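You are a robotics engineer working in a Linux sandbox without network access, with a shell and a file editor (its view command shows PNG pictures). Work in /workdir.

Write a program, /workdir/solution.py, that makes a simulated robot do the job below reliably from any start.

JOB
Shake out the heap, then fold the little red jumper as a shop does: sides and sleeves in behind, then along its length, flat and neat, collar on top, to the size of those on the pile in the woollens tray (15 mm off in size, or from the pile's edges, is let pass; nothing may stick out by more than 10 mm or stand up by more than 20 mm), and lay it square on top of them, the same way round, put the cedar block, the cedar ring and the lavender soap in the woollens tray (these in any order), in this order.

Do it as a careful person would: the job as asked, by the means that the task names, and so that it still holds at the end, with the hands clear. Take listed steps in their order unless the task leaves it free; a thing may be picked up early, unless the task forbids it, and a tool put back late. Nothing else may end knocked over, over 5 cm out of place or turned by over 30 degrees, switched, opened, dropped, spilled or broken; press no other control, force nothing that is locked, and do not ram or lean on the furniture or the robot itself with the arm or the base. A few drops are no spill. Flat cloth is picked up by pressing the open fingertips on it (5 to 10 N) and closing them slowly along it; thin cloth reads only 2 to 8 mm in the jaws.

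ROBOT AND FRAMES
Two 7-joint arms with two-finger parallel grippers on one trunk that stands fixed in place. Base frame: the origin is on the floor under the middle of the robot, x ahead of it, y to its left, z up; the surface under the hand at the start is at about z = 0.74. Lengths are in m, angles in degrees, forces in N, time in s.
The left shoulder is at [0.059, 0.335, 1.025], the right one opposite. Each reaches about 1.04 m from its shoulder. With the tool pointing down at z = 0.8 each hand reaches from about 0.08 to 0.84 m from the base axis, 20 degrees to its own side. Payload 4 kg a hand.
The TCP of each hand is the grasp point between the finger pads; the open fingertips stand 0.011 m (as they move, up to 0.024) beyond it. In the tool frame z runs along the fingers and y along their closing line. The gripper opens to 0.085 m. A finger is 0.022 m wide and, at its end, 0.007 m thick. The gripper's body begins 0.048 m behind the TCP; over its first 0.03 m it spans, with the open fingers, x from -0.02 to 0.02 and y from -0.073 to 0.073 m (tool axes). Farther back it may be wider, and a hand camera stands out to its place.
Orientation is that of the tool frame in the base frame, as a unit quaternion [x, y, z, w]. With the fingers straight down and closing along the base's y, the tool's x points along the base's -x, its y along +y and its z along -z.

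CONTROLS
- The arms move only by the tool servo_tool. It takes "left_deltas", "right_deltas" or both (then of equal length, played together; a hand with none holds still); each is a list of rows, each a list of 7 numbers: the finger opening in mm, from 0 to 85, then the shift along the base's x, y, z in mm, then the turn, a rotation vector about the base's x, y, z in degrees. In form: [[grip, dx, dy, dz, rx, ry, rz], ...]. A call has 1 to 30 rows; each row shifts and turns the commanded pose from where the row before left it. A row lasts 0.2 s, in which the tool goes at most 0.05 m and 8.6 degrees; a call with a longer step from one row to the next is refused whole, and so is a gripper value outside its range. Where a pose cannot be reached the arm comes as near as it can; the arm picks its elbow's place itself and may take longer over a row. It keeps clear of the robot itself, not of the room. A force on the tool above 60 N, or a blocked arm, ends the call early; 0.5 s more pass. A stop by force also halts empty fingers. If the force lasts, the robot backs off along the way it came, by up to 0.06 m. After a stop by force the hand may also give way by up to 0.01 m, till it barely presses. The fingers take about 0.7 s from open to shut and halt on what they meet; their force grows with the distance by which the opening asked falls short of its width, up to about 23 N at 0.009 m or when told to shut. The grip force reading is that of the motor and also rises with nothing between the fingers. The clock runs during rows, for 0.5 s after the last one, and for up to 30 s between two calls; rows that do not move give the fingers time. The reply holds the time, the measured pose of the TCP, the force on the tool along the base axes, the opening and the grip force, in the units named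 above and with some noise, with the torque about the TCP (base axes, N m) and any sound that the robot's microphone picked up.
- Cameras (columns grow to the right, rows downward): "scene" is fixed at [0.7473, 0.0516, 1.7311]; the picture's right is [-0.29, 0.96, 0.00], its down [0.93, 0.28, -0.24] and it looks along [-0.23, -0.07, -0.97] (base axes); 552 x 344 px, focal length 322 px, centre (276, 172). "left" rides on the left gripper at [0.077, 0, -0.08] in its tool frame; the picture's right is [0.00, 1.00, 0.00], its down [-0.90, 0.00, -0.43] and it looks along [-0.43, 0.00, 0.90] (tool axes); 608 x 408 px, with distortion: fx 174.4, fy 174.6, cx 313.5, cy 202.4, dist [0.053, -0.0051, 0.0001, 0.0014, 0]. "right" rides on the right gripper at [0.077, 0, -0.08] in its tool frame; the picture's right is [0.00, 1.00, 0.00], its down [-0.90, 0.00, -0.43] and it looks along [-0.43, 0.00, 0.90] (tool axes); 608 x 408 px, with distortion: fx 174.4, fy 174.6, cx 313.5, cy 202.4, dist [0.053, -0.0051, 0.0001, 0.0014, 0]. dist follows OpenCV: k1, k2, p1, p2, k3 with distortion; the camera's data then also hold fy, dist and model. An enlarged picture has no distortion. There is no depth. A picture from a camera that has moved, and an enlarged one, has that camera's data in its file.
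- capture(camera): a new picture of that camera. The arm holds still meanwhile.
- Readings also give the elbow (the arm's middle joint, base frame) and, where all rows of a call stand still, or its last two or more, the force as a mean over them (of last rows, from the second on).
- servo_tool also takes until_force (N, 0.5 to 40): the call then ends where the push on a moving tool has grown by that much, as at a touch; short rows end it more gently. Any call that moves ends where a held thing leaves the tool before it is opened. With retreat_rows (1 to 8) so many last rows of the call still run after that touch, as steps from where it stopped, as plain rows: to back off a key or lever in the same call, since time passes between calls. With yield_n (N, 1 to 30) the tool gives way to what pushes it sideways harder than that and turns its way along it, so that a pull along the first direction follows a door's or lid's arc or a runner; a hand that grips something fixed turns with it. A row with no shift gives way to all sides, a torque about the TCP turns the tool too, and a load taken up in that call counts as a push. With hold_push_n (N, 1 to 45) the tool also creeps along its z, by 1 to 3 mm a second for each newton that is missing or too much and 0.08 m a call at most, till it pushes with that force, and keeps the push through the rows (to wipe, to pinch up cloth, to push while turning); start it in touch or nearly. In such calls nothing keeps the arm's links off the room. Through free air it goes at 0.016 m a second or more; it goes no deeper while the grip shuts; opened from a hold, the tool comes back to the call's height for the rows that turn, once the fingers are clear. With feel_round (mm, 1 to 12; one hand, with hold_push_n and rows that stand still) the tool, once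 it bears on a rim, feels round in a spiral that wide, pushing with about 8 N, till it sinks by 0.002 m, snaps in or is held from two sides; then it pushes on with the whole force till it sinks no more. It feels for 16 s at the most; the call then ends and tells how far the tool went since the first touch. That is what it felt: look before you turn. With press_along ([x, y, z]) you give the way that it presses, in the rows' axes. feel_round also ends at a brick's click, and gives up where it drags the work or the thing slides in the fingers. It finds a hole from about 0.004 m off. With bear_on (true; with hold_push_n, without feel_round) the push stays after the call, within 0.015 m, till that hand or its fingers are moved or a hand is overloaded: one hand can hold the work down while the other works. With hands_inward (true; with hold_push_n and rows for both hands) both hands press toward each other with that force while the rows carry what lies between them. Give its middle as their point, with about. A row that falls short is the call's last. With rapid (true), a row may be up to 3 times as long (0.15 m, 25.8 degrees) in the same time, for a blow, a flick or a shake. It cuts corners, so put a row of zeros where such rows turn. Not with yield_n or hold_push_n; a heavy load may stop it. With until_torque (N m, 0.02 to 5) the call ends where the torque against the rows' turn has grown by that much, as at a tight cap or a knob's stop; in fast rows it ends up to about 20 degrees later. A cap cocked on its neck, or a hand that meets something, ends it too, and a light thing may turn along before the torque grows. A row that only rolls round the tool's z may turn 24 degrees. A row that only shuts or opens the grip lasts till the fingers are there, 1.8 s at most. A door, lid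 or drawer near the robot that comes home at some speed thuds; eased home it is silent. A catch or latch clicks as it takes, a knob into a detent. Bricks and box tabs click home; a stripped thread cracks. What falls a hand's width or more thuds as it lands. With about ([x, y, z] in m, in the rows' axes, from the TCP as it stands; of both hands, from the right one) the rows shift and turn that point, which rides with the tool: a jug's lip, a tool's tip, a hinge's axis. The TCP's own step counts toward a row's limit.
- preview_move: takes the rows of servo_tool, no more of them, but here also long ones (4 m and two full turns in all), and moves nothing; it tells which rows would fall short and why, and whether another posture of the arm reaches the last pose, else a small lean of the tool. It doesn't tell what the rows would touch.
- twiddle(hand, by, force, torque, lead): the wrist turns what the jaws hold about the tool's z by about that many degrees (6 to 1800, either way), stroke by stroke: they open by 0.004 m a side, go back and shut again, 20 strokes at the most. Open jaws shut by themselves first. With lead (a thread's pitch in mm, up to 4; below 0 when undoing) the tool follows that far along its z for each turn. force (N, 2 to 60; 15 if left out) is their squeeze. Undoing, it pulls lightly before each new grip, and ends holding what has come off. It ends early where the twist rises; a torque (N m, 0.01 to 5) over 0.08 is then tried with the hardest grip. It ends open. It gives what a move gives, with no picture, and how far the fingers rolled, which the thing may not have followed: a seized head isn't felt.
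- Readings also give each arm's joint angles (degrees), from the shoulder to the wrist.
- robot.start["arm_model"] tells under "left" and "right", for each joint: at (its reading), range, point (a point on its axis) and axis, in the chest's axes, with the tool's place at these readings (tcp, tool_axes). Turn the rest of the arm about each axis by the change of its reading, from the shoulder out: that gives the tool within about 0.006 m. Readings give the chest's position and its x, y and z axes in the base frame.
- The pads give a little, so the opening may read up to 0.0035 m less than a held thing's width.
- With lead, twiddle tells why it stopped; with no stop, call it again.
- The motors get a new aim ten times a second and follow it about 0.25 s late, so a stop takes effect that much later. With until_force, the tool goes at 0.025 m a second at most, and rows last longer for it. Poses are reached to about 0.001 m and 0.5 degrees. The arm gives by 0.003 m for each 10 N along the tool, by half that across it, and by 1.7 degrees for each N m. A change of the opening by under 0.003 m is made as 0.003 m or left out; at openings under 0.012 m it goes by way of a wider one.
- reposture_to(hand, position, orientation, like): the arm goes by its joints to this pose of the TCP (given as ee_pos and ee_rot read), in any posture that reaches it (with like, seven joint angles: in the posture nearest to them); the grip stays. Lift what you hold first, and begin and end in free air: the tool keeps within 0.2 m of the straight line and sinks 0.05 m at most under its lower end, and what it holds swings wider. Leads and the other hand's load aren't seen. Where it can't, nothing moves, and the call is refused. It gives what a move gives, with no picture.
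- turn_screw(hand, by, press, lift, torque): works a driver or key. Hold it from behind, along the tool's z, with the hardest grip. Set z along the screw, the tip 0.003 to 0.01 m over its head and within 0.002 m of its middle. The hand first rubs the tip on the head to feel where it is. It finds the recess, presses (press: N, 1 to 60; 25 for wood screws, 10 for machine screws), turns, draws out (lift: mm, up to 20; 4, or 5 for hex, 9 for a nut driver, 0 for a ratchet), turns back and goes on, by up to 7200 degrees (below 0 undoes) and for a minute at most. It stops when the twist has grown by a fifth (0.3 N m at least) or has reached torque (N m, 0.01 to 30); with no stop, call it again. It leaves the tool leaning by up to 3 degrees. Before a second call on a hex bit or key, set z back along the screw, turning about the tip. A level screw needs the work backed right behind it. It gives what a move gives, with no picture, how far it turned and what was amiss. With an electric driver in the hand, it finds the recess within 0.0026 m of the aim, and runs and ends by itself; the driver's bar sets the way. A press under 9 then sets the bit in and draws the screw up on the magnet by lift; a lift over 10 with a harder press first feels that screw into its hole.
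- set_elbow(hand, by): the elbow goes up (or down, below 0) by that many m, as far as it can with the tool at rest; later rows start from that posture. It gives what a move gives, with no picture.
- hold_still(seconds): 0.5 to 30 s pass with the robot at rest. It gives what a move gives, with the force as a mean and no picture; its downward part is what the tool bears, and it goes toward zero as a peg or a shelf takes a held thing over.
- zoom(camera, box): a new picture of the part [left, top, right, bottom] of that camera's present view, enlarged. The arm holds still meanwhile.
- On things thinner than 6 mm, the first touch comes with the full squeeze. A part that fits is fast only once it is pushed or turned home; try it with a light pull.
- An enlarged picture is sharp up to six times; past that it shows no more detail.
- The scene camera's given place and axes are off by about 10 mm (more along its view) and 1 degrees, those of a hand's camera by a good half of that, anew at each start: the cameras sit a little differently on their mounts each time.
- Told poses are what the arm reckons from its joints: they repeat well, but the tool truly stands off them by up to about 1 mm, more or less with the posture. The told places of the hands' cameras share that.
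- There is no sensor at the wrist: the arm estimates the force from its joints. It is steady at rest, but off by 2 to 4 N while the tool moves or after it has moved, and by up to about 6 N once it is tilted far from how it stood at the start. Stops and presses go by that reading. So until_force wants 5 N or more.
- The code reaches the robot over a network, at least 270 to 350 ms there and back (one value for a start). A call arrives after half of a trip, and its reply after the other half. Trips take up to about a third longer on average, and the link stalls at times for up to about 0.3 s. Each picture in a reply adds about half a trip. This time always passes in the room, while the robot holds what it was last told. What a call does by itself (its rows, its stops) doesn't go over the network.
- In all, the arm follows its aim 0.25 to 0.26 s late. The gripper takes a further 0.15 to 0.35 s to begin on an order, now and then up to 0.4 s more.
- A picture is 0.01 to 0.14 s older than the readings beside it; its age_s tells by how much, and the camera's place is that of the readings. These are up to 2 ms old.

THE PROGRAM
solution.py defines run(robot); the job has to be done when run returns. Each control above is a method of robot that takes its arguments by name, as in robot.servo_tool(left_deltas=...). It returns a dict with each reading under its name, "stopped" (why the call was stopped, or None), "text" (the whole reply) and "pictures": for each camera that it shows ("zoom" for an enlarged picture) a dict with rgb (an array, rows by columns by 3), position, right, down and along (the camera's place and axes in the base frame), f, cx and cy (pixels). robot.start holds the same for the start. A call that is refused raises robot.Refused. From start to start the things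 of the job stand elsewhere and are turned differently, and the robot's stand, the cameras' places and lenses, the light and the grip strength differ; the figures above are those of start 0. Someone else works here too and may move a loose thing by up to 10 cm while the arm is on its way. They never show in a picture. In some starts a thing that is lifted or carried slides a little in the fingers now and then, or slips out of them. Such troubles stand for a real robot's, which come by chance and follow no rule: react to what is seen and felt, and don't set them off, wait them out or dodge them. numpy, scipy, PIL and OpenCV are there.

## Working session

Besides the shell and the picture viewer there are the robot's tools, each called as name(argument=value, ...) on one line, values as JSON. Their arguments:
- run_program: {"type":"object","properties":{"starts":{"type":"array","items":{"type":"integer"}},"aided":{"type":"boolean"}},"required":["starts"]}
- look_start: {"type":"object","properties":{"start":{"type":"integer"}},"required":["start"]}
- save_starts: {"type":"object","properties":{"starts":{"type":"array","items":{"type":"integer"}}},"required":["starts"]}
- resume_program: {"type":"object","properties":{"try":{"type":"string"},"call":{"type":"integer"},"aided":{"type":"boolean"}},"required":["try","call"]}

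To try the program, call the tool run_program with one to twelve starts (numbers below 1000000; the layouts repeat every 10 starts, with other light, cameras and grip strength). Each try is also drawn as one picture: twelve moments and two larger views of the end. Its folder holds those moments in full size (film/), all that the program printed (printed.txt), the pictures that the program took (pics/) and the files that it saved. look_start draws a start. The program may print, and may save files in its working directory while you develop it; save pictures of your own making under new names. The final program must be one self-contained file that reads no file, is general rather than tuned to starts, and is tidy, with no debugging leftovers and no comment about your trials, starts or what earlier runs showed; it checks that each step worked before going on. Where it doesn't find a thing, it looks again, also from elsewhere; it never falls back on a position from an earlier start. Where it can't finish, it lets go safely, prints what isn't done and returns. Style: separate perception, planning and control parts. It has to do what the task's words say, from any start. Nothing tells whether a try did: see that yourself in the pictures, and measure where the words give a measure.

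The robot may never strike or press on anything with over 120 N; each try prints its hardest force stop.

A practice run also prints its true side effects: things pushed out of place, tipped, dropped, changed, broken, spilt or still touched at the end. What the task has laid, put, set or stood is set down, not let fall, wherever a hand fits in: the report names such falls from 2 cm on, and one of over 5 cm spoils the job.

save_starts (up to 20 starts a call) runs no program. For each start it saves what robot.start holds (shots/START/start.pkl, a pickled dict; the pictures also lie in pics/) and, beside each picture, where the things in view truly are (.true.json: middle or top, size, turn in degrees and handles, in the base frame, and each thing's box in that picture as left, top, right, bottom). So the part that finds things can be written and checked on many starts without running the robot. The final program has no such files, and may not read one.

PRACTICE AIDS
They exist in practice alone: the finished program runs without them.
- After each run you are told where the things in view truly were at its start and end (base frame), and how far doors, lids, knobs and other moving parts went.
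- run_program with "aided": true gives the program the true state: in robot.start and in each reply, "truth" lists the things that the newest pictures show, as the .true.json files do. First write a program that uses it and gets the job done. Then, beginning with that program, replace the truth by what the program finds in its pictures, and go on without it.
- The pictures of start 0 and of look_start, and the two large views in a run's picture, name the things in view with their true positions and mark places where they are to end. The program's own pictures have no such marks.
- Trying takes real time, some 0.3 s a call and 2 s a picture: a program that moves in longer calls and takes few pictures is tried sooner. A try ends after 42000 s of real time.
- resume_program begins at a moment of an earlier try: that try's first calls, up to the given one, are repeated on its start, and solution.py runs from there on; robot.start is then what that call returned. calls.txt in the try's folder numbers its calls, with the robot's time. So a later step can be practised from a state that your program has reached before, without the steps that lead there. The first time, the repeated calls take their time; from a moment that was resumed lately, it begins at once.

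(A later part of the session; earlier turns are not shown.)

View /tmp/a.png

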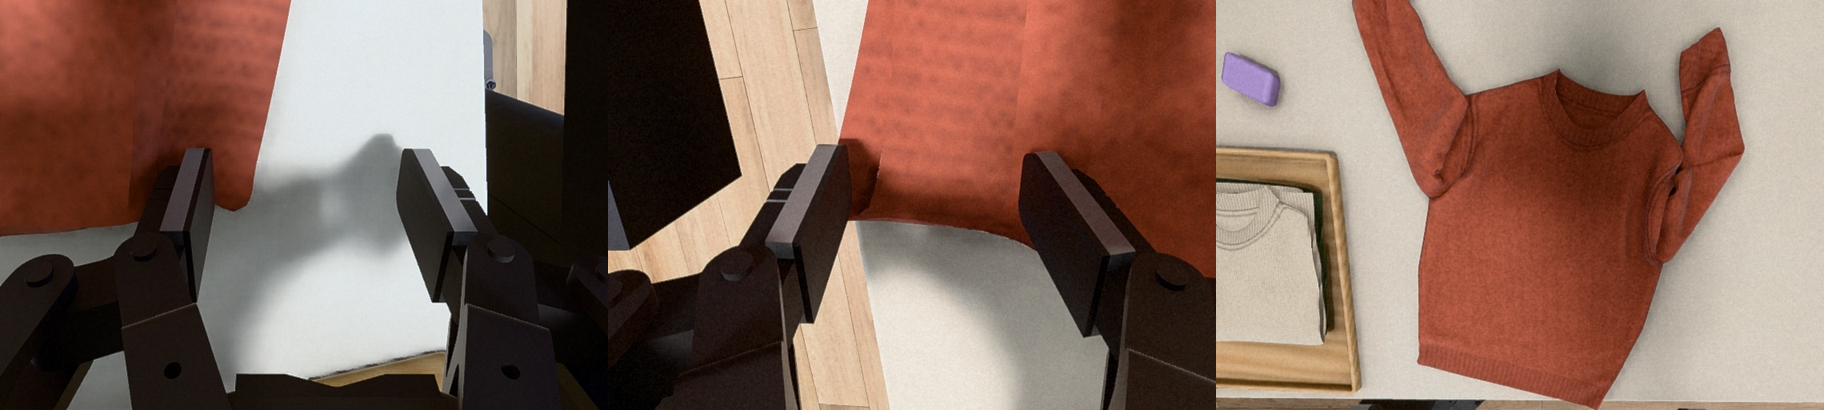

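```bash
cd /workdir/dev; cat src/00_head.py src/30_tool.py; cat /tmp/h1.py
```

```text
"""Shake out a jumper, fold it, lay it on the pile and put the small things in the tray.

Parts: geometry, perception (pictures in, measures out), planning (measures in,
hand paths out), control (hand paths to the robot) and the job that ties them up.
Lengths are in metres, angles in degrees and finger openings in millimetres.
"""
from dataclasses import dataclass, replace
from functools import partial

import cv2
import numpy as np
from scipy import ndimage
from scipy.optimize import least_squares
from scipy.spatial.transform import Rotation

HANDS = ("left", "right")
OTHER = {"left": "right", "right": "left"}
SIDE = {"left": 1, "right": -1}
SHOULDER = {"left": np.array([0.059, 0.335, 1.025]), "right": np.array([0.059, -0.335, 1.025])}
TABLE = 0.74
UP = np.array([0.0, 0.0, 1.0])


class Setback(Exception):
    """A step did not come out as it should."""


# ---------------------------------------------------------------- geometry

def norm(v):
    return float(np.linalg.norm(v))


def unit(v):
    return np.asarray(v, float) / (norm(v) + 1e-12)


def azimuth(v):
    return float(np.degrees(np.arctan2(v[1], v[0])))


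def heading(angle):
    return np.array([np.cos(np.radians(angle)), np.sin(np.radians(angle))])


def wrap(angle, period=360):
    return (angle + period / 2) % period - period / 2


def above(xy, height):
    return np.array([xy[0], xy[1], TABLE + height])


@dataclass
class Frame:
    """A frame on the table: v runs along the azimuth `angle`, u to the left of that."""
    origin: np.ndarray
    angle: float

    @property
    def axes(self):
        return np.array([heading(self.angle + 90), heading(self.angle)])

    def world(self, uv):
        return self.origin + np.asarray(uv, float) @ self.axes

    def local(self, xy):
        return (np.asarray(xy, float)[..., :2] - self.origin) @ self.axes.T



# ---------------------------------------------------------------- planning

UPPER_ARM, FOREARM = 0.421, 0.314
WRIST = 0.3095               # from the wrist's centre to the TCP
ARM_SPAN = (0.295, 0.705)    # the wrist stays between these distances from its shoulder
WRIST_BEND = 94              # and is bent no more than this
FAST, BRISK, EASY, SLOW = 0.12, 0.075, 0.045, 0.02   # metres a row


@dataclass
class Aim:
    """Where a hand is to be; what is None stays as it is."""
    pos: np.ndarray = None
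    rot: Rotation = None
    grip: float = None


@dataclass
class Step:
    """A straight stretch of the path of one hand or both."""
    aims: dict
    speed: float = EASY
    rows: int = 1


def leant(rot, lean, toward):
    """The orientation with its fingers swung toward an azimuth."""
    x, y = heading(toward)
    return Rotation.from_rotvec(np.radians(lean) * np.array([y, -x, 0])) * rot


def tool(camera, lean=0.0, toward=None):
    """Fingers down with the camera on the side of an azimuth, then leant toward that or another azimuth."""
    upright = Rotation.from_euler("z", camera, degrees=True) * Rotation.from_euler("x", 180, degrees=True)
    return leant(upright, lean, camera if toward is None else toward)


def camera_side(rot):
    return azimuth(rot.apply([0, 1, 0])) + 90


def outward(hand, xy):
    return azimuth(xy[:2] - SHOULDER[hand][:2])


def yaw(hand, aim):
    """The camera's azimuth, counted so that the last joint doesn't pass half a turn."""
    out = outward(hand, aim.pos)
    return out + wrap(camera_side(aim.rot) - out)


def reaches(hand, xy, rot):
    return ARM_SPAN[0] < norm(tips_at(xy, 0.03, rot) - WRIST * rot.apply(UP) - SHOULDER[hand]) < ARM_SPAN[1]


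def within_reach(hand, pos, rot):
    """The orientation, leant from or toward the shoulder just as far as the arm's span and its wrist need."""
    out, fingers = pos - SHOULDER[hand], rot.apply(UP)
    leans = np.radians(np.arange(-100, 30, 0.25))
    angles = np.maximum(np.arccos(np.clip(fingers @ unit(out), -1, 1)) + leans, 0)
    ahead = norm(out) * np.cos(angles) - WRIST
    span = np.hypot(ahead, norm(out) * np.sin(angles))
    slant = np.arccos(np.clip((FOREARM ** 2 + span ** 2 - UPPER_ARM ** 2) / (2 * FOREARM * span), -1, 1))
    easy = (ARM_SPAN[0] < span) & (span < ARM_SPAN[1]) & (np.arccos(ahead / span) - slant < np.radians(WRIST_BEND))
    lean = min(leans[easy], key=abs, default=leans[np.argmin(span)])
    return Rotation.from_rotvec(unit(np.cross(out, fingers)) * lean) * rot


def tip_reach(opening):
    """How far the fingertips stand beyond the TCP."""
    return float(np.interp(opening, [0, 20, 40, 60, 85], [0.0237, 0.0237, 0.0221, 0.0186, 0.0105]))


def tips_at(xy, height, rot, opening=0):
    """The TCP's place that brings the fingertips over xy with their lowest corner at that height."""
    corner = np.abs(rot.as_matrix()[2, :2]) @ [0.011, 0.007 + opening / 2000]
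    return above(xy, height + corner) - tip_reach(opening) * rot.apply(UP)


def single(hand, xy, height, rot, grip=None):
    """One hand with its fingertips at a place."""
    for _ in range(4):
        rot = within_reach(hand, tips_at(xy, height, rot, grip or 0), rot)
    return {hand: Aim(tips_at(xy, height, rot, grip or 0), rot, grip)}


@dataclass
class Hold:
    """Cloth between both hands: where they took it, the azimuth of their line, which runs from the right hand
    to the left one, how far apart they are and the side of each one's camera, counted from that line."""
    middle: np.ndarray
    line: float
    span: float
    cameras: dict

    def between(self, points, lean=12.0, pitch=0.0, grip=None):
        """The fingertips at points (x, y, height); they lean together and, by `pitch`, to the line's right."""
        line, aims = azimuth(points["left"] - points["right"]), {}
        for hand, point in points.items():
            rot = leant(tool(line + self.cameras[hand], lean, line + 90 + 90 * SIDE[hand]), pitch, line - 90)
            aims.update(single(hand, point[:2], point[2], rot, grip))
        return aims

    def at(self, middle, height, line=90.0, **how):
        half = self.span / 2 * heading(line)
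        return self.between({hand: np.r_[middle + SIDE[hand] * half, height] for hand in HANDS}, **how)


def pause(hands, rows, grip=None):
    return Step({hand: Aim(grip=grip) for hand in hands}, rows=rows)


def raised(aims, by, grip=None):
    return {hand: Aim(aim.pos + by * UP, aim.rot, grip) for hand, aim in aims.items()}


def let_go(aims, opening=28):
    """Opens the hands where they stand, and wider while they are still low, so that no cloth comes up with them."""
    wider = [Step(raised(aims, 0.012, 70), rows=3)] if opening < 50 else []
    return [pause(aims, 1, opening), *wider, pause(aims, 2), Step(raised(aims, 0.05, 85), 0.02), Step(raised(aims, 0.13))]


REST = Aim(np.array([0.40, 0.30, 1.05]), tool(-30, 10))


def lookout(xy):
    """A hand's pose for a picture of the table round a point."""
    return Aim(np.array([max(xy[0] - 0.05, 0.42), xy[1], 1.12]), tool(0, 7))


@dataclass
class Pinch:
    """A pinch of cloth: its middle on the table, the tool's orientation and the opening it starts from."""
    xy: np.ndarray
    rot: Rotation
    opening: float
    inward: float             # the azimuth in which a second try moves
    floor: float = -0.003     # the height that the fingertips are sent to

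    def bolder(self):
        """The pinch for another try: wider, deeper and farther in."""
        return replace(self, xy=self.xy + 0.007 * heading(self.inward), floor=self.floor - 0.001,
                       opening=min(80, self.opening + 14))


def pinch_tool(hand, xy, camera, lean=0.0):
    """Jaws level and the camera toward an azimuth, swung and leant from there as little as the reach needs."""
    off = wrap(outward(hand, xy) - camera, 180)
    choices = [(np.clip(off, -swing, swing), tilt) for swing in range(0, 61, 5) for tilt in range(-22, 44, 2)]
    for swing, tilt in sorted(choices, key=lambda choice: 2 * abs(choice[0]) + abs(choice[1] - lean)):
        if reaches(hand, xy, tool(camera + swing, tilt)):
            return tool(camera + swing, tilt)
    raise Setback(f"the {hand} hand can't reach the cloth")


def pinch_steps(pinches):
    """The step to a place over the cloth, and those that go down onto it with open fingers
    and shut them slowly, the fingertips keeping their height."""
    def stage(part, lift=0.0, lagging=0.0):
        creep = 0.0016 * (part == 0)     # a row that only shuts would wait for the fingers
        return {hand: Aim(tips_at(p.xy + creep * heading(camera_side(p.rot)), p.floor + lift, p.rot,
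                                  min(part + lagging, 1) * p.opening), p.rot, part * p.opening)
                for hand, p in pinches.items()}

    count = 4 if max(p.opening for p in pinches.values()) > 50 else 3
    closing = [Step(stage(1 - row / count, lagging=1 / count)) for row in range(1, count + 1)]
    return Step(stage(1, 0.1), 0.1), [Step(stage(1, 0.04), EASY), Step(stage(1), SLOW), Step(stage(1)),
                                      *closing, Step(stage(0), rows=2)]
from s1 import *
for goal in (HEM_NEAR,HEM_FAR):
    st=hem_path(Hold(np.array([.4,-.4]),90,.23,dict(FACING)),HEM_NEAR,goal)
    for s in st[-10:]:
        for h,a in s.aims.items():
            if a.pos is None: continue
            g=a.grip or 0; t=a.pos+tip_reach(g)*a.rot.apply(UP); y=a.rot.apply([0,1,0])*(g/2000+.0035)
            print(h[0],a.pos,g,'lean',np.degrees(np.arccos(-a.rot.apply(UP)[2])).round(),[np.r_[goal.local(p),p[2]-TABLE].round(3) for p in (t+y,t-y)])
```

```bash
cd /workdir/dev; cat src/60_job.py
```

```text
# --------------------------------------------------------------------- job

class Job:
    """The steps of the job, each checked by a look or by the fingers."""

    WORK = np.array([0.48, -0.40])      # the middle of the free side of the table
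    LAST_START = 1300                   # seconds: the fold isn't begun anew later than this

    def __init__(self, robot):
        self.arms = Arms(robot)
        self.tray = self.pile = None
        self.side_fold, self.length_fold = SideFold(), LengthFold()

    # --- looking

    def calibrate_cameras(self):
        """Brings the arms into their working posture and finds how their cameras sit."""
        arms = self.arms
        views = [(hand, View(arms.reply["pictures"][hand])) for hand in HANDS]
        for hand in ("right", "left"):
            arms.reposture(hand, Aim(np.array([0.44, 0.33 * SIDE[hand], 1.08]), tool(0)))
        for hand, side in SIDE.items():
            for pos, rot in (([0.58, 0.08 * side, 1.12], tool(0, 10)), ([0.62, 0.10 * side, 1.0], tool(-90 * side, 15)),
                             ([0.62, 0.05 * side, 0.93], tool(0, 15)), ([0.60, 0.0, 0.98], tool(90 * side, 15, 0))):
                arms.move(Step({hand: Aim(np.array(pos), rot)}, BRISK))
                views.append((hand, arms.look(hand)))
            arms.travel(hand, Aim(np.array([0.42, 0.38 * side, 1.1]), tool(0)))
        arms.mount.update(calibrate([(hand, thing) for hand, view in views for thing in find_things(view)]))

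    def clear(self, hand):
        """Takes a hand out of the other one's way."""
        if hand == "left" and norm(self.arms.aim[hand].pos - REST.pos) > 0.01:
            self.arms.move(Step({hand: REST}, FAST))
        self.arms.reposture(hand, REST if hand == "left" else lookout(self.WORK))

    def tray_views(self):
        """Views of the tray from one place after another, for each that shows it."""
        self.clear("right")
        middle = self.tray.frame.origin if self.tray else np.array([0.43, 0.04])
        for shift in ((-0.06, -0.02), (-0.06, -0.07), (-0.03, 0.03), (-0.1, -0.04)):
            self.arms.travel("left", Aim(above(middle + shift, 0.38), tool(0), 85))
            view = self.arms.look("left")
            tray = find_tray(view)
            if tray:
                yield view, tray

    def see_pile(self):
        for view, tray in self.tray_views():
            pile = find_pile(view, tray)
            if pile:
                self.tray, self.pile = tray, pile
                return
        raise Setback("the pile in the tray isn't to be seen")

    def see_tray(self):
        """Finds the tray anew, and with it the pile, which may be covered."""
        for _, tray in self.tray_views():
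            self.tray, self.pile = tray, self.pile.carried(self.tray.frame, tray.frame)
            return
        raise Setback("the tray isn't to be seen")

    def see_cloth(self, around=WORK, height=0.004, closer=True):
        """The jumper from above."""
        arms = self.arms
        self.clear("left")
        for xy in (around, self.WORK - [0, 0.3], self.WORK + [0, 0.3]):
            arms.reposture("right", lookout(xy))
            cloth = Cloth(arms.look("right"), height)
            if cloth.area > 0.008:
                margin = [above(xy + shift, 0) for xy in cloth.outline()[::5] for shift in (-0.025, 0.025)]
                return Cloth(arms.look_closer("right", cloth.view, margin), height) if closer else cloth
        raise Setback("the jumper isn't to be seen")

    def see_strand(self):
        return Strand(self.see_cloth([LANE, -0.5]))

    def see_hem(self, laid):
        """The hem of the jumper, which was laid in that frame."""
        ends = laid.world([[0, 0], COLLAR_TOP])
        cloth = self.see_cloth([ends[:, 0].min() + 0.15, ends[:, 1].mean()])
        hem = find_hem(cloth, laid.angle) or hem_by_sides(cloth, laid)
        if not hem:
            raise Setback("the hem doesn't show")
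        return hem

    def see_body(self, laid):
        return Body(self.see_hem(laid))

    def see_strip(self, laid):
        return Strip(self.see_cloth(laid.world([0, 0.18]), 0.01), laid.angle)

    def see_packet(self):
        arms, views = self.arms, []
        self.see_tray()
        for u in (0.0, 0.09):
            arms.travel("left", Aim(above(self.pile.frame.world([u, -0.07]), 0.34), tool(self.pile.frame.angle), 85))
            corners = [above(xy, Packet.HEIGHT) for xy in self.pile.corners(0.045)]
            views.append(arms.look_closer("left", arms.look("left"), corners))
        packet = Cloth(views[0], Packet.HEIGHT)
        if packet.area < 0.01 or not packet.covers(self.pile.frame.origin[None])[0]:
            raise Setback("the jumper isn't on the pile")
        return Packet(views, self.pile)

    def see_things(self, hand, around, height=0.34):
        self.clear(OTHER[hand])
        out = outward(hand, around)
        self.arms.travel(hand, single(hand, around - 0.04 * heading(out), height, tool(out, 15), 85)[hand])
        return [thing for thing in find_things(self.arms.look(hand)) if not self.tray.contains(thing.xy)]

    def see_stowed(self):
        """The small things that lie in the tray."""
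        self.see_tray()
        frame = self.tray.frame
        self.arms.travel("left", Aim(above(frame.world([0.11, -0.07]), 0.25), tool(frame.angle), 85))
        return things_in_tray(self.arms.look("left"), self.tray)

    # --- taking hold of cloth and letting go

    def take(self, look, plan):
        """Looks at the jumper and pinches it as planned from that look, which it returns.
        It looks again if the jumper lies otherwise by the time the hands are over it."""
        arms = self.arms
        for _ in range(3):
            seen = look()
            pinches = plan(seen)
            if any(self.tray.contains(pinch.xy, 0.015) for pinch in pinches.values()):
                raise Setback("the jumper lies on the tray")
            arms.go(pinch_steps(pinches)[0])
            if not any(seen.cloth.differs(Cloth(arms.look(hand), seen.cloth.plan.height), pinch.xy)
                       for hand, pinch in pinches.items()):
                break
        for _ in range(3):
            empty = arms.pinch(pinches)
            if not empty:
                return seen
            pinches = {hand: pinches[hand].bolder() for hand in empty}
            arms.go(*let_go({hand: arms.aim[hand] for hand in empty}, 40), pinch_steps(pinches)[0])
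        raise Setback("the fingers don't get hold of the cloth")

    def release(self):
        """Lays down whatever cloth the hands still hold, opens them and lifts them off."""
        arms = self.arms
        busy = [hand for hand in HANDS if arms.aim[hand].grip < 85 or arms.tips(hand)[2] < TABLE + 0.12]
        holding = [hand for hand in busy if arms.holds(hand)]
        if holding:
            arms.move(*retreat_path({hand: arms.aim[hand] for hand in busy}, holding))
        if busy:
            arms.move(*let_go({hand: arms.aim[hand] for hand in busy}, 65))

    # --- shaking out

    def grab_heap(self):
        """The right hand takes a handful of the jumper, however it lies."""
        arms = self.arms
        for height in (0.022, 0.008, -0.002):
            xy, floor = self.see_cloth(closer=False).thickest(), 0.0
            if self.tray.contains(xy, 0.03):
                floor = PILE_TOP
                height = max(height, 0.006)
                xy = self.see_cloth(xy, Packet.HEIGHT, closer=False).thickest()
            rot = pinch_tool("right", xy, -60)
            arms.go(Step(single("right", xy, floor + 0.16, rot, 85), FAST), Step(single("right", xy, floor + 0.085, rot)))
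            arms.move(Step(single("right", xy, floor + height, rot), 0.03))
            arms.move(pause(["right"], 1, 0))
            if arms.holds("right"):
                if floor:
                    arms.go(Step(single("right", xy, 0.45, rot), 0.05))
                return
            arms.go(*let_go({"right": arms.aim["right"]}, 85))
        raise Setback("the fingers don't get hold of the heap")

    def take_right_end(self):
        self.take(self.see_strand, lambda strand: {"right": end_pinch("right", strand.right, -90)})

    def draw_out(self, height, shakes):
        """Hangs the jumper from where it is held, and then from its far end, till it lies from cuff to cuff."""
        for _ in range(7):
            if self.arms.move(*draw_path(self.arms.aim["right"], height, shakes), longest=9):
                self.release()
            if self.see_strand().cuff_to_cuff:
                return
            self.take_right_end()
            height, shakes = 0.76, 1
        raise Setback("the cuffs weren't found")

    def shake_out(self):
        """Shakes the jumper out and spreads it by its cuffs till its hem shows; returns the hem's frame."""
        arms = self.arms
        self.grab_heap()
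        height = 0.55
        for _ in range(3):
            self.draw_out(height, 2)
            self.take(self.see_strand, cuff_pinches)
            arms.go(*cuff_path(arms.hold(), dict(arms.aim)), longest=11)
            hem = find_hem(self.see_strand().cloth, 0)
            if hem:
                return hem.frame
            self.take_right_end()
            height = 0.76
        raise Setback("the hem doesn't show")

    def lay_face_up(self, laid):
        """Lays the jumper flat on its back by its hem; returns its frame. Drawing it out the other way turns it over."""
        goal, other = HEM_NEAR, HEM_FAR
        for _ in range(4):
            hem = self.take(partial(self.see_hem, laid), hem_pinches)
            self.arms.go(*hem_path(self.arms.hold(), hem.frame, goal))
            body, laid = self.see_body(goal), goal
            if body.front_up and body.lies_flat():
                return laid
            if not body.front_up:
                goal, other = other, goal
        raise Setback("the jumper doesn't come to lie flat")

    def bare_shoulder(self, laid):
        """Slides the left sleeve away from where the shoulder is to be pinched."""
        for _ in range(3):
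            if self.see_body(laid).shoulder_bare():
                return
            body = self.take(partial(self.see_body, laid), sleeve_pinch)
            self.arms.go(*sleeve_path(body, self.tray))
        raise Setback("a sleeve stays on the shoulder")

    # --- folding

    def fold_sides(self, laid):
        """Folds the sides and sleeves in behind; returns the strip's frame."""
        body = self.take(partial(self.see_body, laid), self.side_fold.pinches)
        steps, goal = self.side_fold.path(self.arms.hold(), body)
        self.arms.go(*steps)
        return goal

    def fold_onto_pile(self, laid):
        self.see_pile()
        strip = self.take(partial(self.see_strip, laid), self.length_fold.pinches)
        self.arms.go(*self.length_fold.path(self.arms.hold(), strip, self.pile.frame))

    def pat(self, places):
        self.clear("right")
        for xy in places:
            self.arms.move(*pat_path(xy, self.pile.frame))
        self.arms.move(Step(raised({"left": self.arms.aim["left"]}, 0.1, 85), BRISK))

    def flatten(self):
        """Pats the packet flat, along its fold and wherever else it stands up; returns its faults."""
        self.pat(self.pile.frame.world(PAT_PLACES))
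        packet = self.see_packet()
        for limit in (0.0165, 0.0185):
            height, place = packet.bulge()
            if height > limit:
                self.pat([place + 0.02 * heading(self.pile.frame.angle), place])
                packet = self.see_packet()
        return packet.faults()

    def fold_once(self):
        """From the shaking to the packet on the pile; returns the faults of the result."""
        laid = self.lay_face_up(self.shake_out())
        self.bare_shoulder(laid)
        laid = self.fold_sides(laid)
        faults = self.see_strip(laid).faults(self.pile.size[0])
        if faults and self.arms.time() < self.LAST_START:
            return faults
        self.fold_onto_pile(laid)
        return self.flatten()

    def fold_jumper(self):
        """Folds the jumper onto the pile, all over again if that comes out badly."""
        while self.arms.time() < self.LAST_START:
            try:
                faults = self.fold_once()
            except Setback as setback:
                faults = [str(setback)]
                self.release()
            if not faults:
                return
            print(f"The fold didn't come out well: {'; '.join(faults)}.")

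    # --- the small things

    def pick(self, hand, thing):
        """Picks a small thing up after a close look; returns the grasp, or None if that didn't work."""
        arms = self.arms
        for _ in range(3):
            things = self.see_things(hand, thing.xy, 0.19)
            found = [t for t in things if t.name == thing.name]
            if not found:
                return None
            near, thing = norm(found[0].xy - thing.xy) < 0.04, found[0]
            if near:
                break
        grasp = plan_grasp(hand, thing, [t for t in things if t.name != thing.name])
        if not grasp:
            return None
        arms.go(Step(grasp.at(0.08, grasp.width + 20), BRISK), Step(grasp.at(0.03)))
        if not arms.move(Step(grasp.at(0), 0.01), until_force=9):
            arms.move(pause([hand], 1, grasp.width - 12))
            if self.grips(grasp) and not arms.move(Step(grasp.at(CARRY_HEIGHT), 0.015)) and self.grips(grasp):
                return grasp
        self.set_down(grasp, 0.0)
        return None

    def grips(self, grasp):
        return self.arms.width(grasp.hand) > self.arms.aim[grasp.hand].grip + 3

    def set_down(self, place, floor):
        """Lowers the hand till what it holds stands on the floor, opens it and lifts it off."""
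        arms = self.arms
        if self.grips(place):
            arms.move(Step(place.at(floor - 0.001), 0.006), until_force=6)
        back = replace(place, xy=place.xy - 0.015 * heading(place.camera))
        arms.move(pause([place.hand], 1, place.width + 14), Step(place.at(0.03), SLOW), Step(back.at(0.06), 0.03))
        arms.move(Step(raised({place.hand: arms.aim[place.hand]}, 0.1)))

    def bring(self, place, floor, *by_way_of):
        """Carries the held thing low to its place and sets it down there, or where the move ends."""
        arms = self.arms
        way = [replace(place, xy=xy) for xy in (*by_way_of, place.xy - 0.015 * heading(place.camera))]
        if arms.move(*[Step(p.at(CARRY_HEIGHT), 0.04) for p in way], Step(place.at(0.028), SLOW)):
            here = arms.aim[place.hand]
            place = replace(place, xy=arms.tips(place.hand)[:2], camera=camera_side(here.rot))
            floor = TRAY_FLOOR if self.tray.contains(place.xy) else 0.0
        self.set_down(place, floor)

    def park(self, thing, things):
        """The right hand moves a thing to where it is out of the way and the left one can reach it."""
        grasp = self.pick("right", thing)
        if grasp:
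            self.bring(plan_parking(grasp, thing, [t for t in things if t is not thing], self.tray), 0.0)

    def make_room(self):
        """Moves the small things out of the jumper's way."""
        for _ in range(5):
            things = self.see_things("right", np.array([0.66, -0.08]))
            in_the_way = [thing for thing in things if thing.xy[1] < -0.11]
            if not in_the_way:
                return
            self.park(in_the_way[0], things)

    def stow(self, thing, things, taken):
        """Takes a thing to the tray, or within the left hand's reach; `taken` holds the places in use by name."""
        taken.pop(thing.name, None)
        if not plan_grasp("left", thing, []):
            return self.park(thing, things)
        grasp = self.pick("left", thing)
        if grasp:
            berth, entry = plan_berth(grasp, self.tray, self.pile, taken.values())
            self.bring(berth, TRAY_FLOOR, entry)
            taken[thing.name] = berth.xy

    def stow_things(self):
        """Puts the small things in the tray; returns what is still wrong."""
        places, taken = np.array([[0.66, 0.0], [0.6, -0.15], [0.68, 0.15]]), {}
        for attempt in range(13):
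            stowed = {thing.name: thing.xy for thing in self.see_stowed()}
            taken.update(stowed)
            missing = set(THING_SIZE) - set(stowed)
            if not missing or attempt == 12:
                return [f"the {name} isn't seen in the tray" for name in sorted(missing)]
            try:
                things = self.see_things("left", places[attempt % len(places)])
                if things:
                    self.stow(things[attempt % len(things)], things, taken)
            except Setback:
                self.release()

    # --- all of it

    def do(self):
        """The whole job; returns what isn't done."""
        jumper, things = ["the jumper isn't folded onto the pile"], ["the small things aren't in the tray"]
        try:
            self.calibrate_cameras()
            self.see_pile()
            self.make_room()
            self.fold_jumper()
            packet = self.see_packet()
            jumper = packet.faults()
            things = self.stow_things()
            if np.abs(self.see_packet().edges[0] - packet.edges[0]).max() > 0.008:
                jumper.append("the packet has been moved")
        except Setback as setback:
            print(f"Stopped: {setback}.")
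            self.release()
        for hand in HANDS:
            self.clear(hand)
        return jumper + things


def run(robot):
    undone = Job(robot).do()
    print(f"Not done: {'; '.join(undone)}." if undone else "The job is done.")
```

```bash
cd /workdir/dev; cat src/20_cloth.py
```

```text
# The jumper lying flat, in a frame at the middle of its hem with v toward the collar.
HEM_WIDTH = 0.257
HALF_BODY = np.array([[0.1285, 0], [0.131, 0.035], [0.149, 0.12], [0.152, 0.206], [0.128, 0.316],
                      [0.061, 0.352], [0.047, 0.369], [0, 0.356]])
NECK_BASE, COLLAR_TIP, COLLAR_TOP = HALF_BODY[5:]
WAIST = np.linspace(0.02, 0.13, 12)     # places along v that the sleeves keep clear of
STRIP_SPREAD = 0.0045    # how much wider the chest comes to lie when it is folded over the rest


class Cloth:
    """The jumper's outline as seen from above."""

    def __init__(self, view, height, step=0.0015):
        self.view = view
        self.plan = Plan(view, BASE, (-1.15, 0.3), (0.15, 0.95), height, step)
        red, _ = tints(self.plan)
        self.red = opened(closed(self.plan.seen & (red > 0.42) & (self.plan.rgb[..., 0] > 16), 2), 1)
        self.mask = largest(self.red)
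        self.points = self.plan.points(self.mask)
        self.area = len(self.points) * step ** 2

    def covers(self, xy):
        return self.plan.sample(self.mask, xy) > 0.5

    def outline(self):
        lines = cv2.findContours(self.mask.astype(np.uint8), cv2.RETR_EXTERNAL, cv2.CHAIN_APPROX_NONE)[0]
        return self.plan.world(max(lines, key=len)[:, 0])

    def edge(self, start, direction, reach):
        """How far from `start` the cloth ends toward an azimuth (`reach` if it doesn't)."""
        steps = np.arange(0, reach, 0.001)
        bare = ~self.covers(start + steps[:, None] * heading(direction))
        return steps[np.argmax(bare)] if bare.any() else reach

    def side(self, frame, side, places):
        """How far from the frame's v axis the cloth ends on one side, at each of these places along it."""
        return np.array([self.edge(frame.world([0, v]), frame.angle + 90 * side, 0.3) for v in places])

    def ends(self, frame, start, places):
        """Where along v the cloth ends behind and ahead of `start`, at each of these places across."""
        return np.array([[start + way * self.edge(frame.world([u, start]), frame.angle + 90 - 90 * way, 0.35)
                          for u in places] for way in (-1, 1)])

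    def thickest(self):
        depth = cv2.distanceTransform(self.mask.astype(np.uint8), cv2.DIST_L2, 3)
        return self.plan.points(depth > 0.8 * depth.max()).mean(0)

    def lengthwise(self, near):
        """The azimuth of the cloth's long axis, pointing the way nearest to `near`."""
        axis = np.linalg.eigh(np.cov(self.points.T))[1][:, 1]
        return near + wrap(azimuth(axis) - near, 180)

    def extent(self, frame):
        """The least and the greatest u and v that the cloth takes up in a frame."""
        return np.percentile(frame.local(self.outline()), [0.3, 99.7], axis=0)

    def differs(self, other, xy):
        """Whether another look shows the cloth lying otherwise near a place."""
        near = np.linalg.norm(self.plan.uv - BASE.local(xy), axis=-1) < 0.05
        return opened(near & other.plan.seen & (self.red != other.red), 6).any()

    def corners(self, leg=0.022):
        """The outline's outward corners, each with the direction in which it points."""
        line = self.outline()
        count = int(leg / self.plan.step)
        a, b = np.roll(line, count, 0) - line, np.roll(line, -count, 0) - line
        a, b = (side / (np.linalg.norm(side, axis=1, keepdims=True) + 1e-9) for side in (a, b))
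        sharpness = np.sum(a * b, axis=1)
        peaks = (sharpness > -0.62) & (sharpness == ndimage.maximum_filter1d(sharpness, count, mode="wrap"))
        found = [(line[i], -unit(a[i] + b[i])) for i in np.flatnonzero(peaks)]
        return [(xy, out) for xy, out in found if not self.covers((xy + 0.008 * out)[None])[0]]


@dataclass
class End:
    """The end of a strand of cloth: where to pinch it and the azimuth that it points to."""
    xy: np.ndarray
    angle: float


def strand_end(points, direction):
    """The end that lies farthest in a direction."""
    tip = points[np.argmax(points @ direction)]
    points = points[np.linalg.norm(points - tip, axis=1) < 0.11]
    close = np.linalg.norm(points - tip, axis=1) < 0.065
    for _ in range(3):
        behind = (points[close] @ direction).max() - points @ direction
        end, stem = points[close & (behind < 0.035)], points[(behind > 0.04) & (behind < 0.075)]
        if len(stem):
            direction = unit(direction + unit(end.mean(0) - stem.mean(0)))
    frame = Frame(end.mean(0), azimuth(direction))
    return End(frame.world([0, np.percentile(frame.local(end)[:, 1], 95) - 0.018]), frame.angle)


class Strand:
    """The jumper drawn out across the table, with its end on the left and that on the right."""

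    def __init__(self, cloth):
        self.cloth = cloth
        self.left, self.right = (strand_end(cloth.points, heading(90 * side)) for side in (1, -1))
        self.cuff_to_cuff = norm(self.left.xy - self.right.xy) > 0.61


@dataclass
class Hem:
    """The jumper's frame as its hem gives it, and the hem's width."""
    cloth: Cloth
    frame: Frame
    width: float


def find_hem(cloth, collarward):
    """The hem, with the body lying about that azimuth from it; None if no hem shows."""
    best, hem, corners = 1.25, None, cloth.corners()
    for a, a_out in corners:
        for b, b_out in corners:
            width, frame = norm(a - b), Frame((a + b) / 2, azimuth(a - b) - 90)
            if not 0.2 < width < 0.285 or abs(wrap(frame.angle - collarward)) > 45:
                continue
            across = np.linspace(-0.42, 0.42, 25) * width
            inside = np.mean([cloth.covers(frame.world(np.c_[across, 0 * across + v])) for v in (0.02, 0.04, 0.08)])
            outside = np.mean(cloth.covers(frame.world(np.c_[across, 0 * across - 0.015])))
            square = (a_out @ heading(frame.angle + 135) + b_out @ heading(frame.angle - 135)) / 2
            score = inside - outside + square - 8 * abs(width - HEM_WIDTH)
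            if score > best:
                best, hem = score, Hem(cloth, frame, width)
    return hem


def centred(cloth, frame, places):
    """The frame set true by the cloth's two sides at these places along it, and moved to its hem."""
    for _ in range(2):
        left, right = (cloth.side(frame, side, places) for side in (1, -1))
        shift, slope = least_squares(lambda x: x[0] + x[1] * places - (left - right) / 2, [0, 0],
                                     loss="soft_l1", f_scale=0.002).x
        frame = Frame(frame.world([shift, 0]), frame.angle + np.degrees(np.arctan(slope)))
    return Frame(frame.world([0, np.median(cloth.ends(frame, 0.1, np.linspace(-0.05, 0.05, 7))[0])]), frame.angle)


def hem_by_sides(cloth, laid):
    """The hem of a jumper laid in about that frame, as its sides give it; None if they don't."""
    frame = centred(cloth, laid, WAIST)
    width = sum(cloth.side(frame, side, [0.015])[0] for side in (1, -1))
    return Hem(cloth, frame, width) if 0.2 < width < 0.3 else None


def fit_collar(cloth, frame):
    """The jumper's frame as its collar and shoulders give it, and how badly their outline fits."""
    mask = cloth.mask.astype(np.uint8)
    depth = cv2.distanceTransform(mask, cv2.DIST_L2, 3) - cv2.distanceTransform(1 - mask, cv2.DIST_L2, 3)
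    depth = cv2.GaussianBlur(depth, (0, 0), 1) * cloth.plan.step
    half = HALF_BODY[4:] - COLLAR_TOP
    along = np.r_[0, np.cumsum(np.linalg.norm(np.diff(half, axis=0), axis=1))]
    half = np.transpose([np.interp(np.linspace(0.05, along[-1], 16), along, column) for column in half.T])
    outline = np.vstack([half, half * [-1, 1]])
    top = np.median(cloth.ends(frame, 0.2, [-0.02, 0, 0.02])[1])

    def placed(x):
        return Frame(frame.world([0.01 * x[0], top + 0.01 * x[1]]), frame.angle + 5 * x[2])

    best = min((least_squares(lambda x: cloth.plan.sample(depth, placed(x).world(outline)) / 0.002, [u, 0, 0],
                              loss="soft_l1", bounds=(-7, 7)) for u in np.linspace(-5, 5, 5)), key=lambda fit: fit.cost)
    collar = placed(best.x)
    return Frame(collar.world(-COLLAR_TOP), collar.angle), best.cost / len(outline)


def front_seam(view, frame, height):
    """How clearly the deep curve shows that the collar's seam has on the front alone."""
    plan = Plan(view, frame, (-0.09, 0.09), (0.24, 0.39), height)
    light = np.log(plan.rgb[..., 0] + 4)
    lines = np.clip(cv2.GaussianBlur(light, (0, 0), 4) - cv2.GaussianBlur(light, (0, 0), 1.3), -0.1, 0.1)
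    turns = np.radians(np.linspace(-42, 42, 31))
    shift, dip, radius = (values.reshape(-1, 1) for values in np.meshgrid(
        np.arange(-0.016, 0.017, 0.002), np.arange(0.028, 0.066, 0.001), [0.04, 0.05, 0.06, 0.07]))
    seams = np.stack([shift + 0.058 * np.sin(turns), NECK_BASE[1] - dip + radius * (1 - np.cos(turns))], -1)
    return float(np.percentile(plan.sample(lines, frame.world(seams)), 25, axis=1).max())


def shows_front(cloth, collar):
    return front_seam(cloth.view, collar, cloth.plan.height) > 0.012


def creased(cloth, collar, frame, u_range, v_range):
    """Whether the dark line of a pleat runs over that part of the cloth, the collar left out."""
    plan = Plan(cloth.view, frame, u_range, v_range, cloth.plan.height)
    light = cv2.GaussianBlur(np.log(plan.rgb[..., 0] + 4), (0, 0), 1.0)
    lines = cv2.GaussianBlur(cv2.morphologyEx(light, cv2.MORPH_BLACKHAT, disc(5)), (0, 0), 0.7)
    xy = frame.world(plan.uv)
    plain = ~grown(~cloth.covers(xy), 4) & (np.linalg.norm(collar.local(xy) - COLLAR_TOP, axis=-1) > 0.07)
    return largest(plain & (lines > 0.15)).sum() > 70


class FullLength:
    """The jumper lying at full length; its sides, at these places along it, give the frame of its hem."""

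    def __init__(self, cloth, frame, places):
        self.cloth = cloth
        self.hem = centred(cloth, frame, places)
        self.collar, misfit = fit_collar(cloth, self.hem)
        self.shows_collar = misfit < 1.7
        self.front_up = shows_front(cloth, self.collar)
        self.neck = self.hem.local(self.collar.world(COLLAR_TOP))

    def sides(self, places):
        """How far the cloth reaches to the left and to the right at these places along it."""
        return np.array([self.cloth.side(self.hem, side, places) for side in (1, -1)])


class Body(FullLength):
    """The jumper spread out, before any fold."""

    def __init__(self, hem):
        super().__init__(hem.cloth, hem.frame, WAIST)

    def lies_flat(self):
        places = np.linspace(0.03, 0.13, 6)
        narrow = (2 * np.interp(places, *HALF_BODY[:4, ::-1].T) - self.sides(places).sum(0)).max()
        return (self.shows_collar and narrow < 0.04 and abs(self.neck[0]) < 0.025 and self.neck[1] > 0.335
                and abs(self.collar.angle - self.hem.angle) < 12)

    @property
    def left(self):
        """Which side of the jumper, +1 or -1, is the one on the robot's left."""
        return 1 if abs(wrap(self.hem.angle)) < 90 else -1

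    def shoulder_bare(self):
        """Whether no sleeve lies on or under the left shoulder."""
        us = np.linspace(0.075, 0.118, 12)
        beyond = np.c_[self.left * us, np.interp(us, *HALF_BODY[5:3:-1].T) + 0.016]
        return not self.cloth.covers(self.collar.world(beyond)).any()

    def trailing_sleeve(self):
        """A place on the left sleeve where it trails past the shoulder, or None."""
        us = np.arange(0.055, 0.3, 0.001)
        for v in (0.395, 0.38, 0.365, 0.35):
            places = self.collar.world(np.c_[self.left * us, 0 * us + v])
            run = largest(self.cloth.covers(places)[None])[0]
            if run.sum() > 20:
                return places[run].mean(0)
        return None


def failed(checks):
    return [fault for fault, passed in checks.items() if not passed]


class Strip(FullLength):
    """The jumper with its sides folded in."""

    def __init__(self, cloth, collarward):
        angle = cloth.lengthwise(collarward)
        frame = Frame(cloth.points.mean(0) - 0.18 * heading(angle), angle)
        super().__init__(cloth, frame, np.linspace(0.03, 0.31, 29))
        self.chest = np.median(self.sides(np.linspace(0.2, 0.31, 12)), axis=1)
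        self.extent = cloth.extent(self.hem)
        self.middle = (self.chest[0] - self.chest[1] + self.extent[:, 0].sum()) / 4

    def faults(self, width):
        """What would keep it from making a neat packet of that width."""
        low, high = self.extent
        return failed({
            "the collar isn't on top": self.shows_collar and self.front_up,
            "the collar is off the middle": abs(self.neck[0]) < 0.014,
            "the strip is rucked up": self.neck[1] > 0.337
            and not creased(self.cloth, self.collar, self.hem, (-0.08, 0.08), (0.012, 0.34)),
            "the strip's width is off": abs(self.chest.sum() + STRIP_SPREAD - width) < 0.012,
            "something sticks out of the strip": max(np.array([high[0], -low[0]]) - self.chest) < 0.012
            and high[1] < self.neck[1] + 0.022})


def relief(plan, other):
    """The height of each cell of a plan, from how the knit matches in a second view, and where that is sure."""
    def knit(view, height):
        light = np.log(plan.redrawn(view, height)[0][..., 0] + 4)
        return cv2.GaussianBlur(light, (0, 0), 0.7) - cv2.GaussianBlur(light, (0, 0), 3)

    def mean(layer):
        return cv2.GaussianBlur(layer, (0, 0), 4)

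    heights = PILE_TOP + np.arange(0, 0.07, 0.001)
    pairs = ((knit(plan.view, height), knit(other, height)) for height in heights)
    match = np.array([mean(a * b) / np.sqrt(mean(a * a) * mean(b * b) + 1e-12) for a, b in pairs])
    best = heights[match.argmax(0)]
    smooth = ndimage.maximum_filter(best, 3) - ndimage.minimum_filter(best, 3) < 0.0045
    return best, smooth & (best < heights[-3]) & (match.max(0) > np.maximum(0.55, np.median(match, axis=0) + 0.3))


class Packet:
    """The folded jumper on the pile, from two views; its measures are in the pile's frame."""

    HEIGHT = PILE_TOP + 0.019       # of its outline

    def __init__(self, views, pile):
        cloth, frame = Cloth(views[0], self.HEIGHT), pile.frame
        self.cloth, self.pile, self.extent = cloth, pile, cloth.extent(frame)
        left, right = (np.median(cloth.side(frame, side, np.linspace(-0.06, 0.05, 12))) for side in (1, -1))
        across = np.linspace(-0.06, 0.06, 25)
        fold, far = cloth.ends(frame, 0, across + (left - right) / 2)
        self.edges = np.array([[-right, np.median(fold)], [left, np.percentile(far, 90) + 0.003]])
        self.skew = np.degrees(np.polyfit(across, fold, 1)[0])
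        self.collar = Frame(frame.world([(left - right) / 2, self.edges[1, 1] - COLLAR_TIP[1] - 0.005]), frame.angle)
        plan = Plan(views[0], frame, (-0.1, 0.1), (-0.1, 0.1), self.HEIGHT)
        heights, sure = relief(plan, views[1])
        sure = opened(sure & ~grown(~cloth.covers(frame.world(plan.uv)), 8), 3)
        self.heights, self.places = heights[sure], plan.points(sure)

    def bulge(self):
        """How far the highest part stands up, over the rest or over a jumper like those below, and where it is."""
        if not len(self.heights):
            return 0.0, self.pile.frame.origin
        top = np.argsort(self.heights)[int(0.995 * len(self.heights))]
        return self.heights[top] - min(np.median(self.heights), PILE_TOP + FOLDED_THICKNESS), self.places[top]

    def faults(self):
        size = self.pile.size
        return failed({
            "the collar isn't on top": shows_front(self.cloth, self.collar),
            "the packet is rucked up": not creased(self.cloth, self.collar, self.pile.frame, (-0.08, 0.08), (-0.075, 0.06)),
            "the packet's size is off": np.abs(np.ptp(self.edges, axis=0) - size).max() < 0.0105,
            "the packet isn't square on the pile": np.abs(np.abs(self.edges) - size / 2).max() < 0.011 and abs(self.skew) < 6,
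            "something sticks out of the packet": np.abs(self.extent - self.edges).max() < 0.009,
            "something stands up from the packet": self.bulge()[0] < 0.0195})
```

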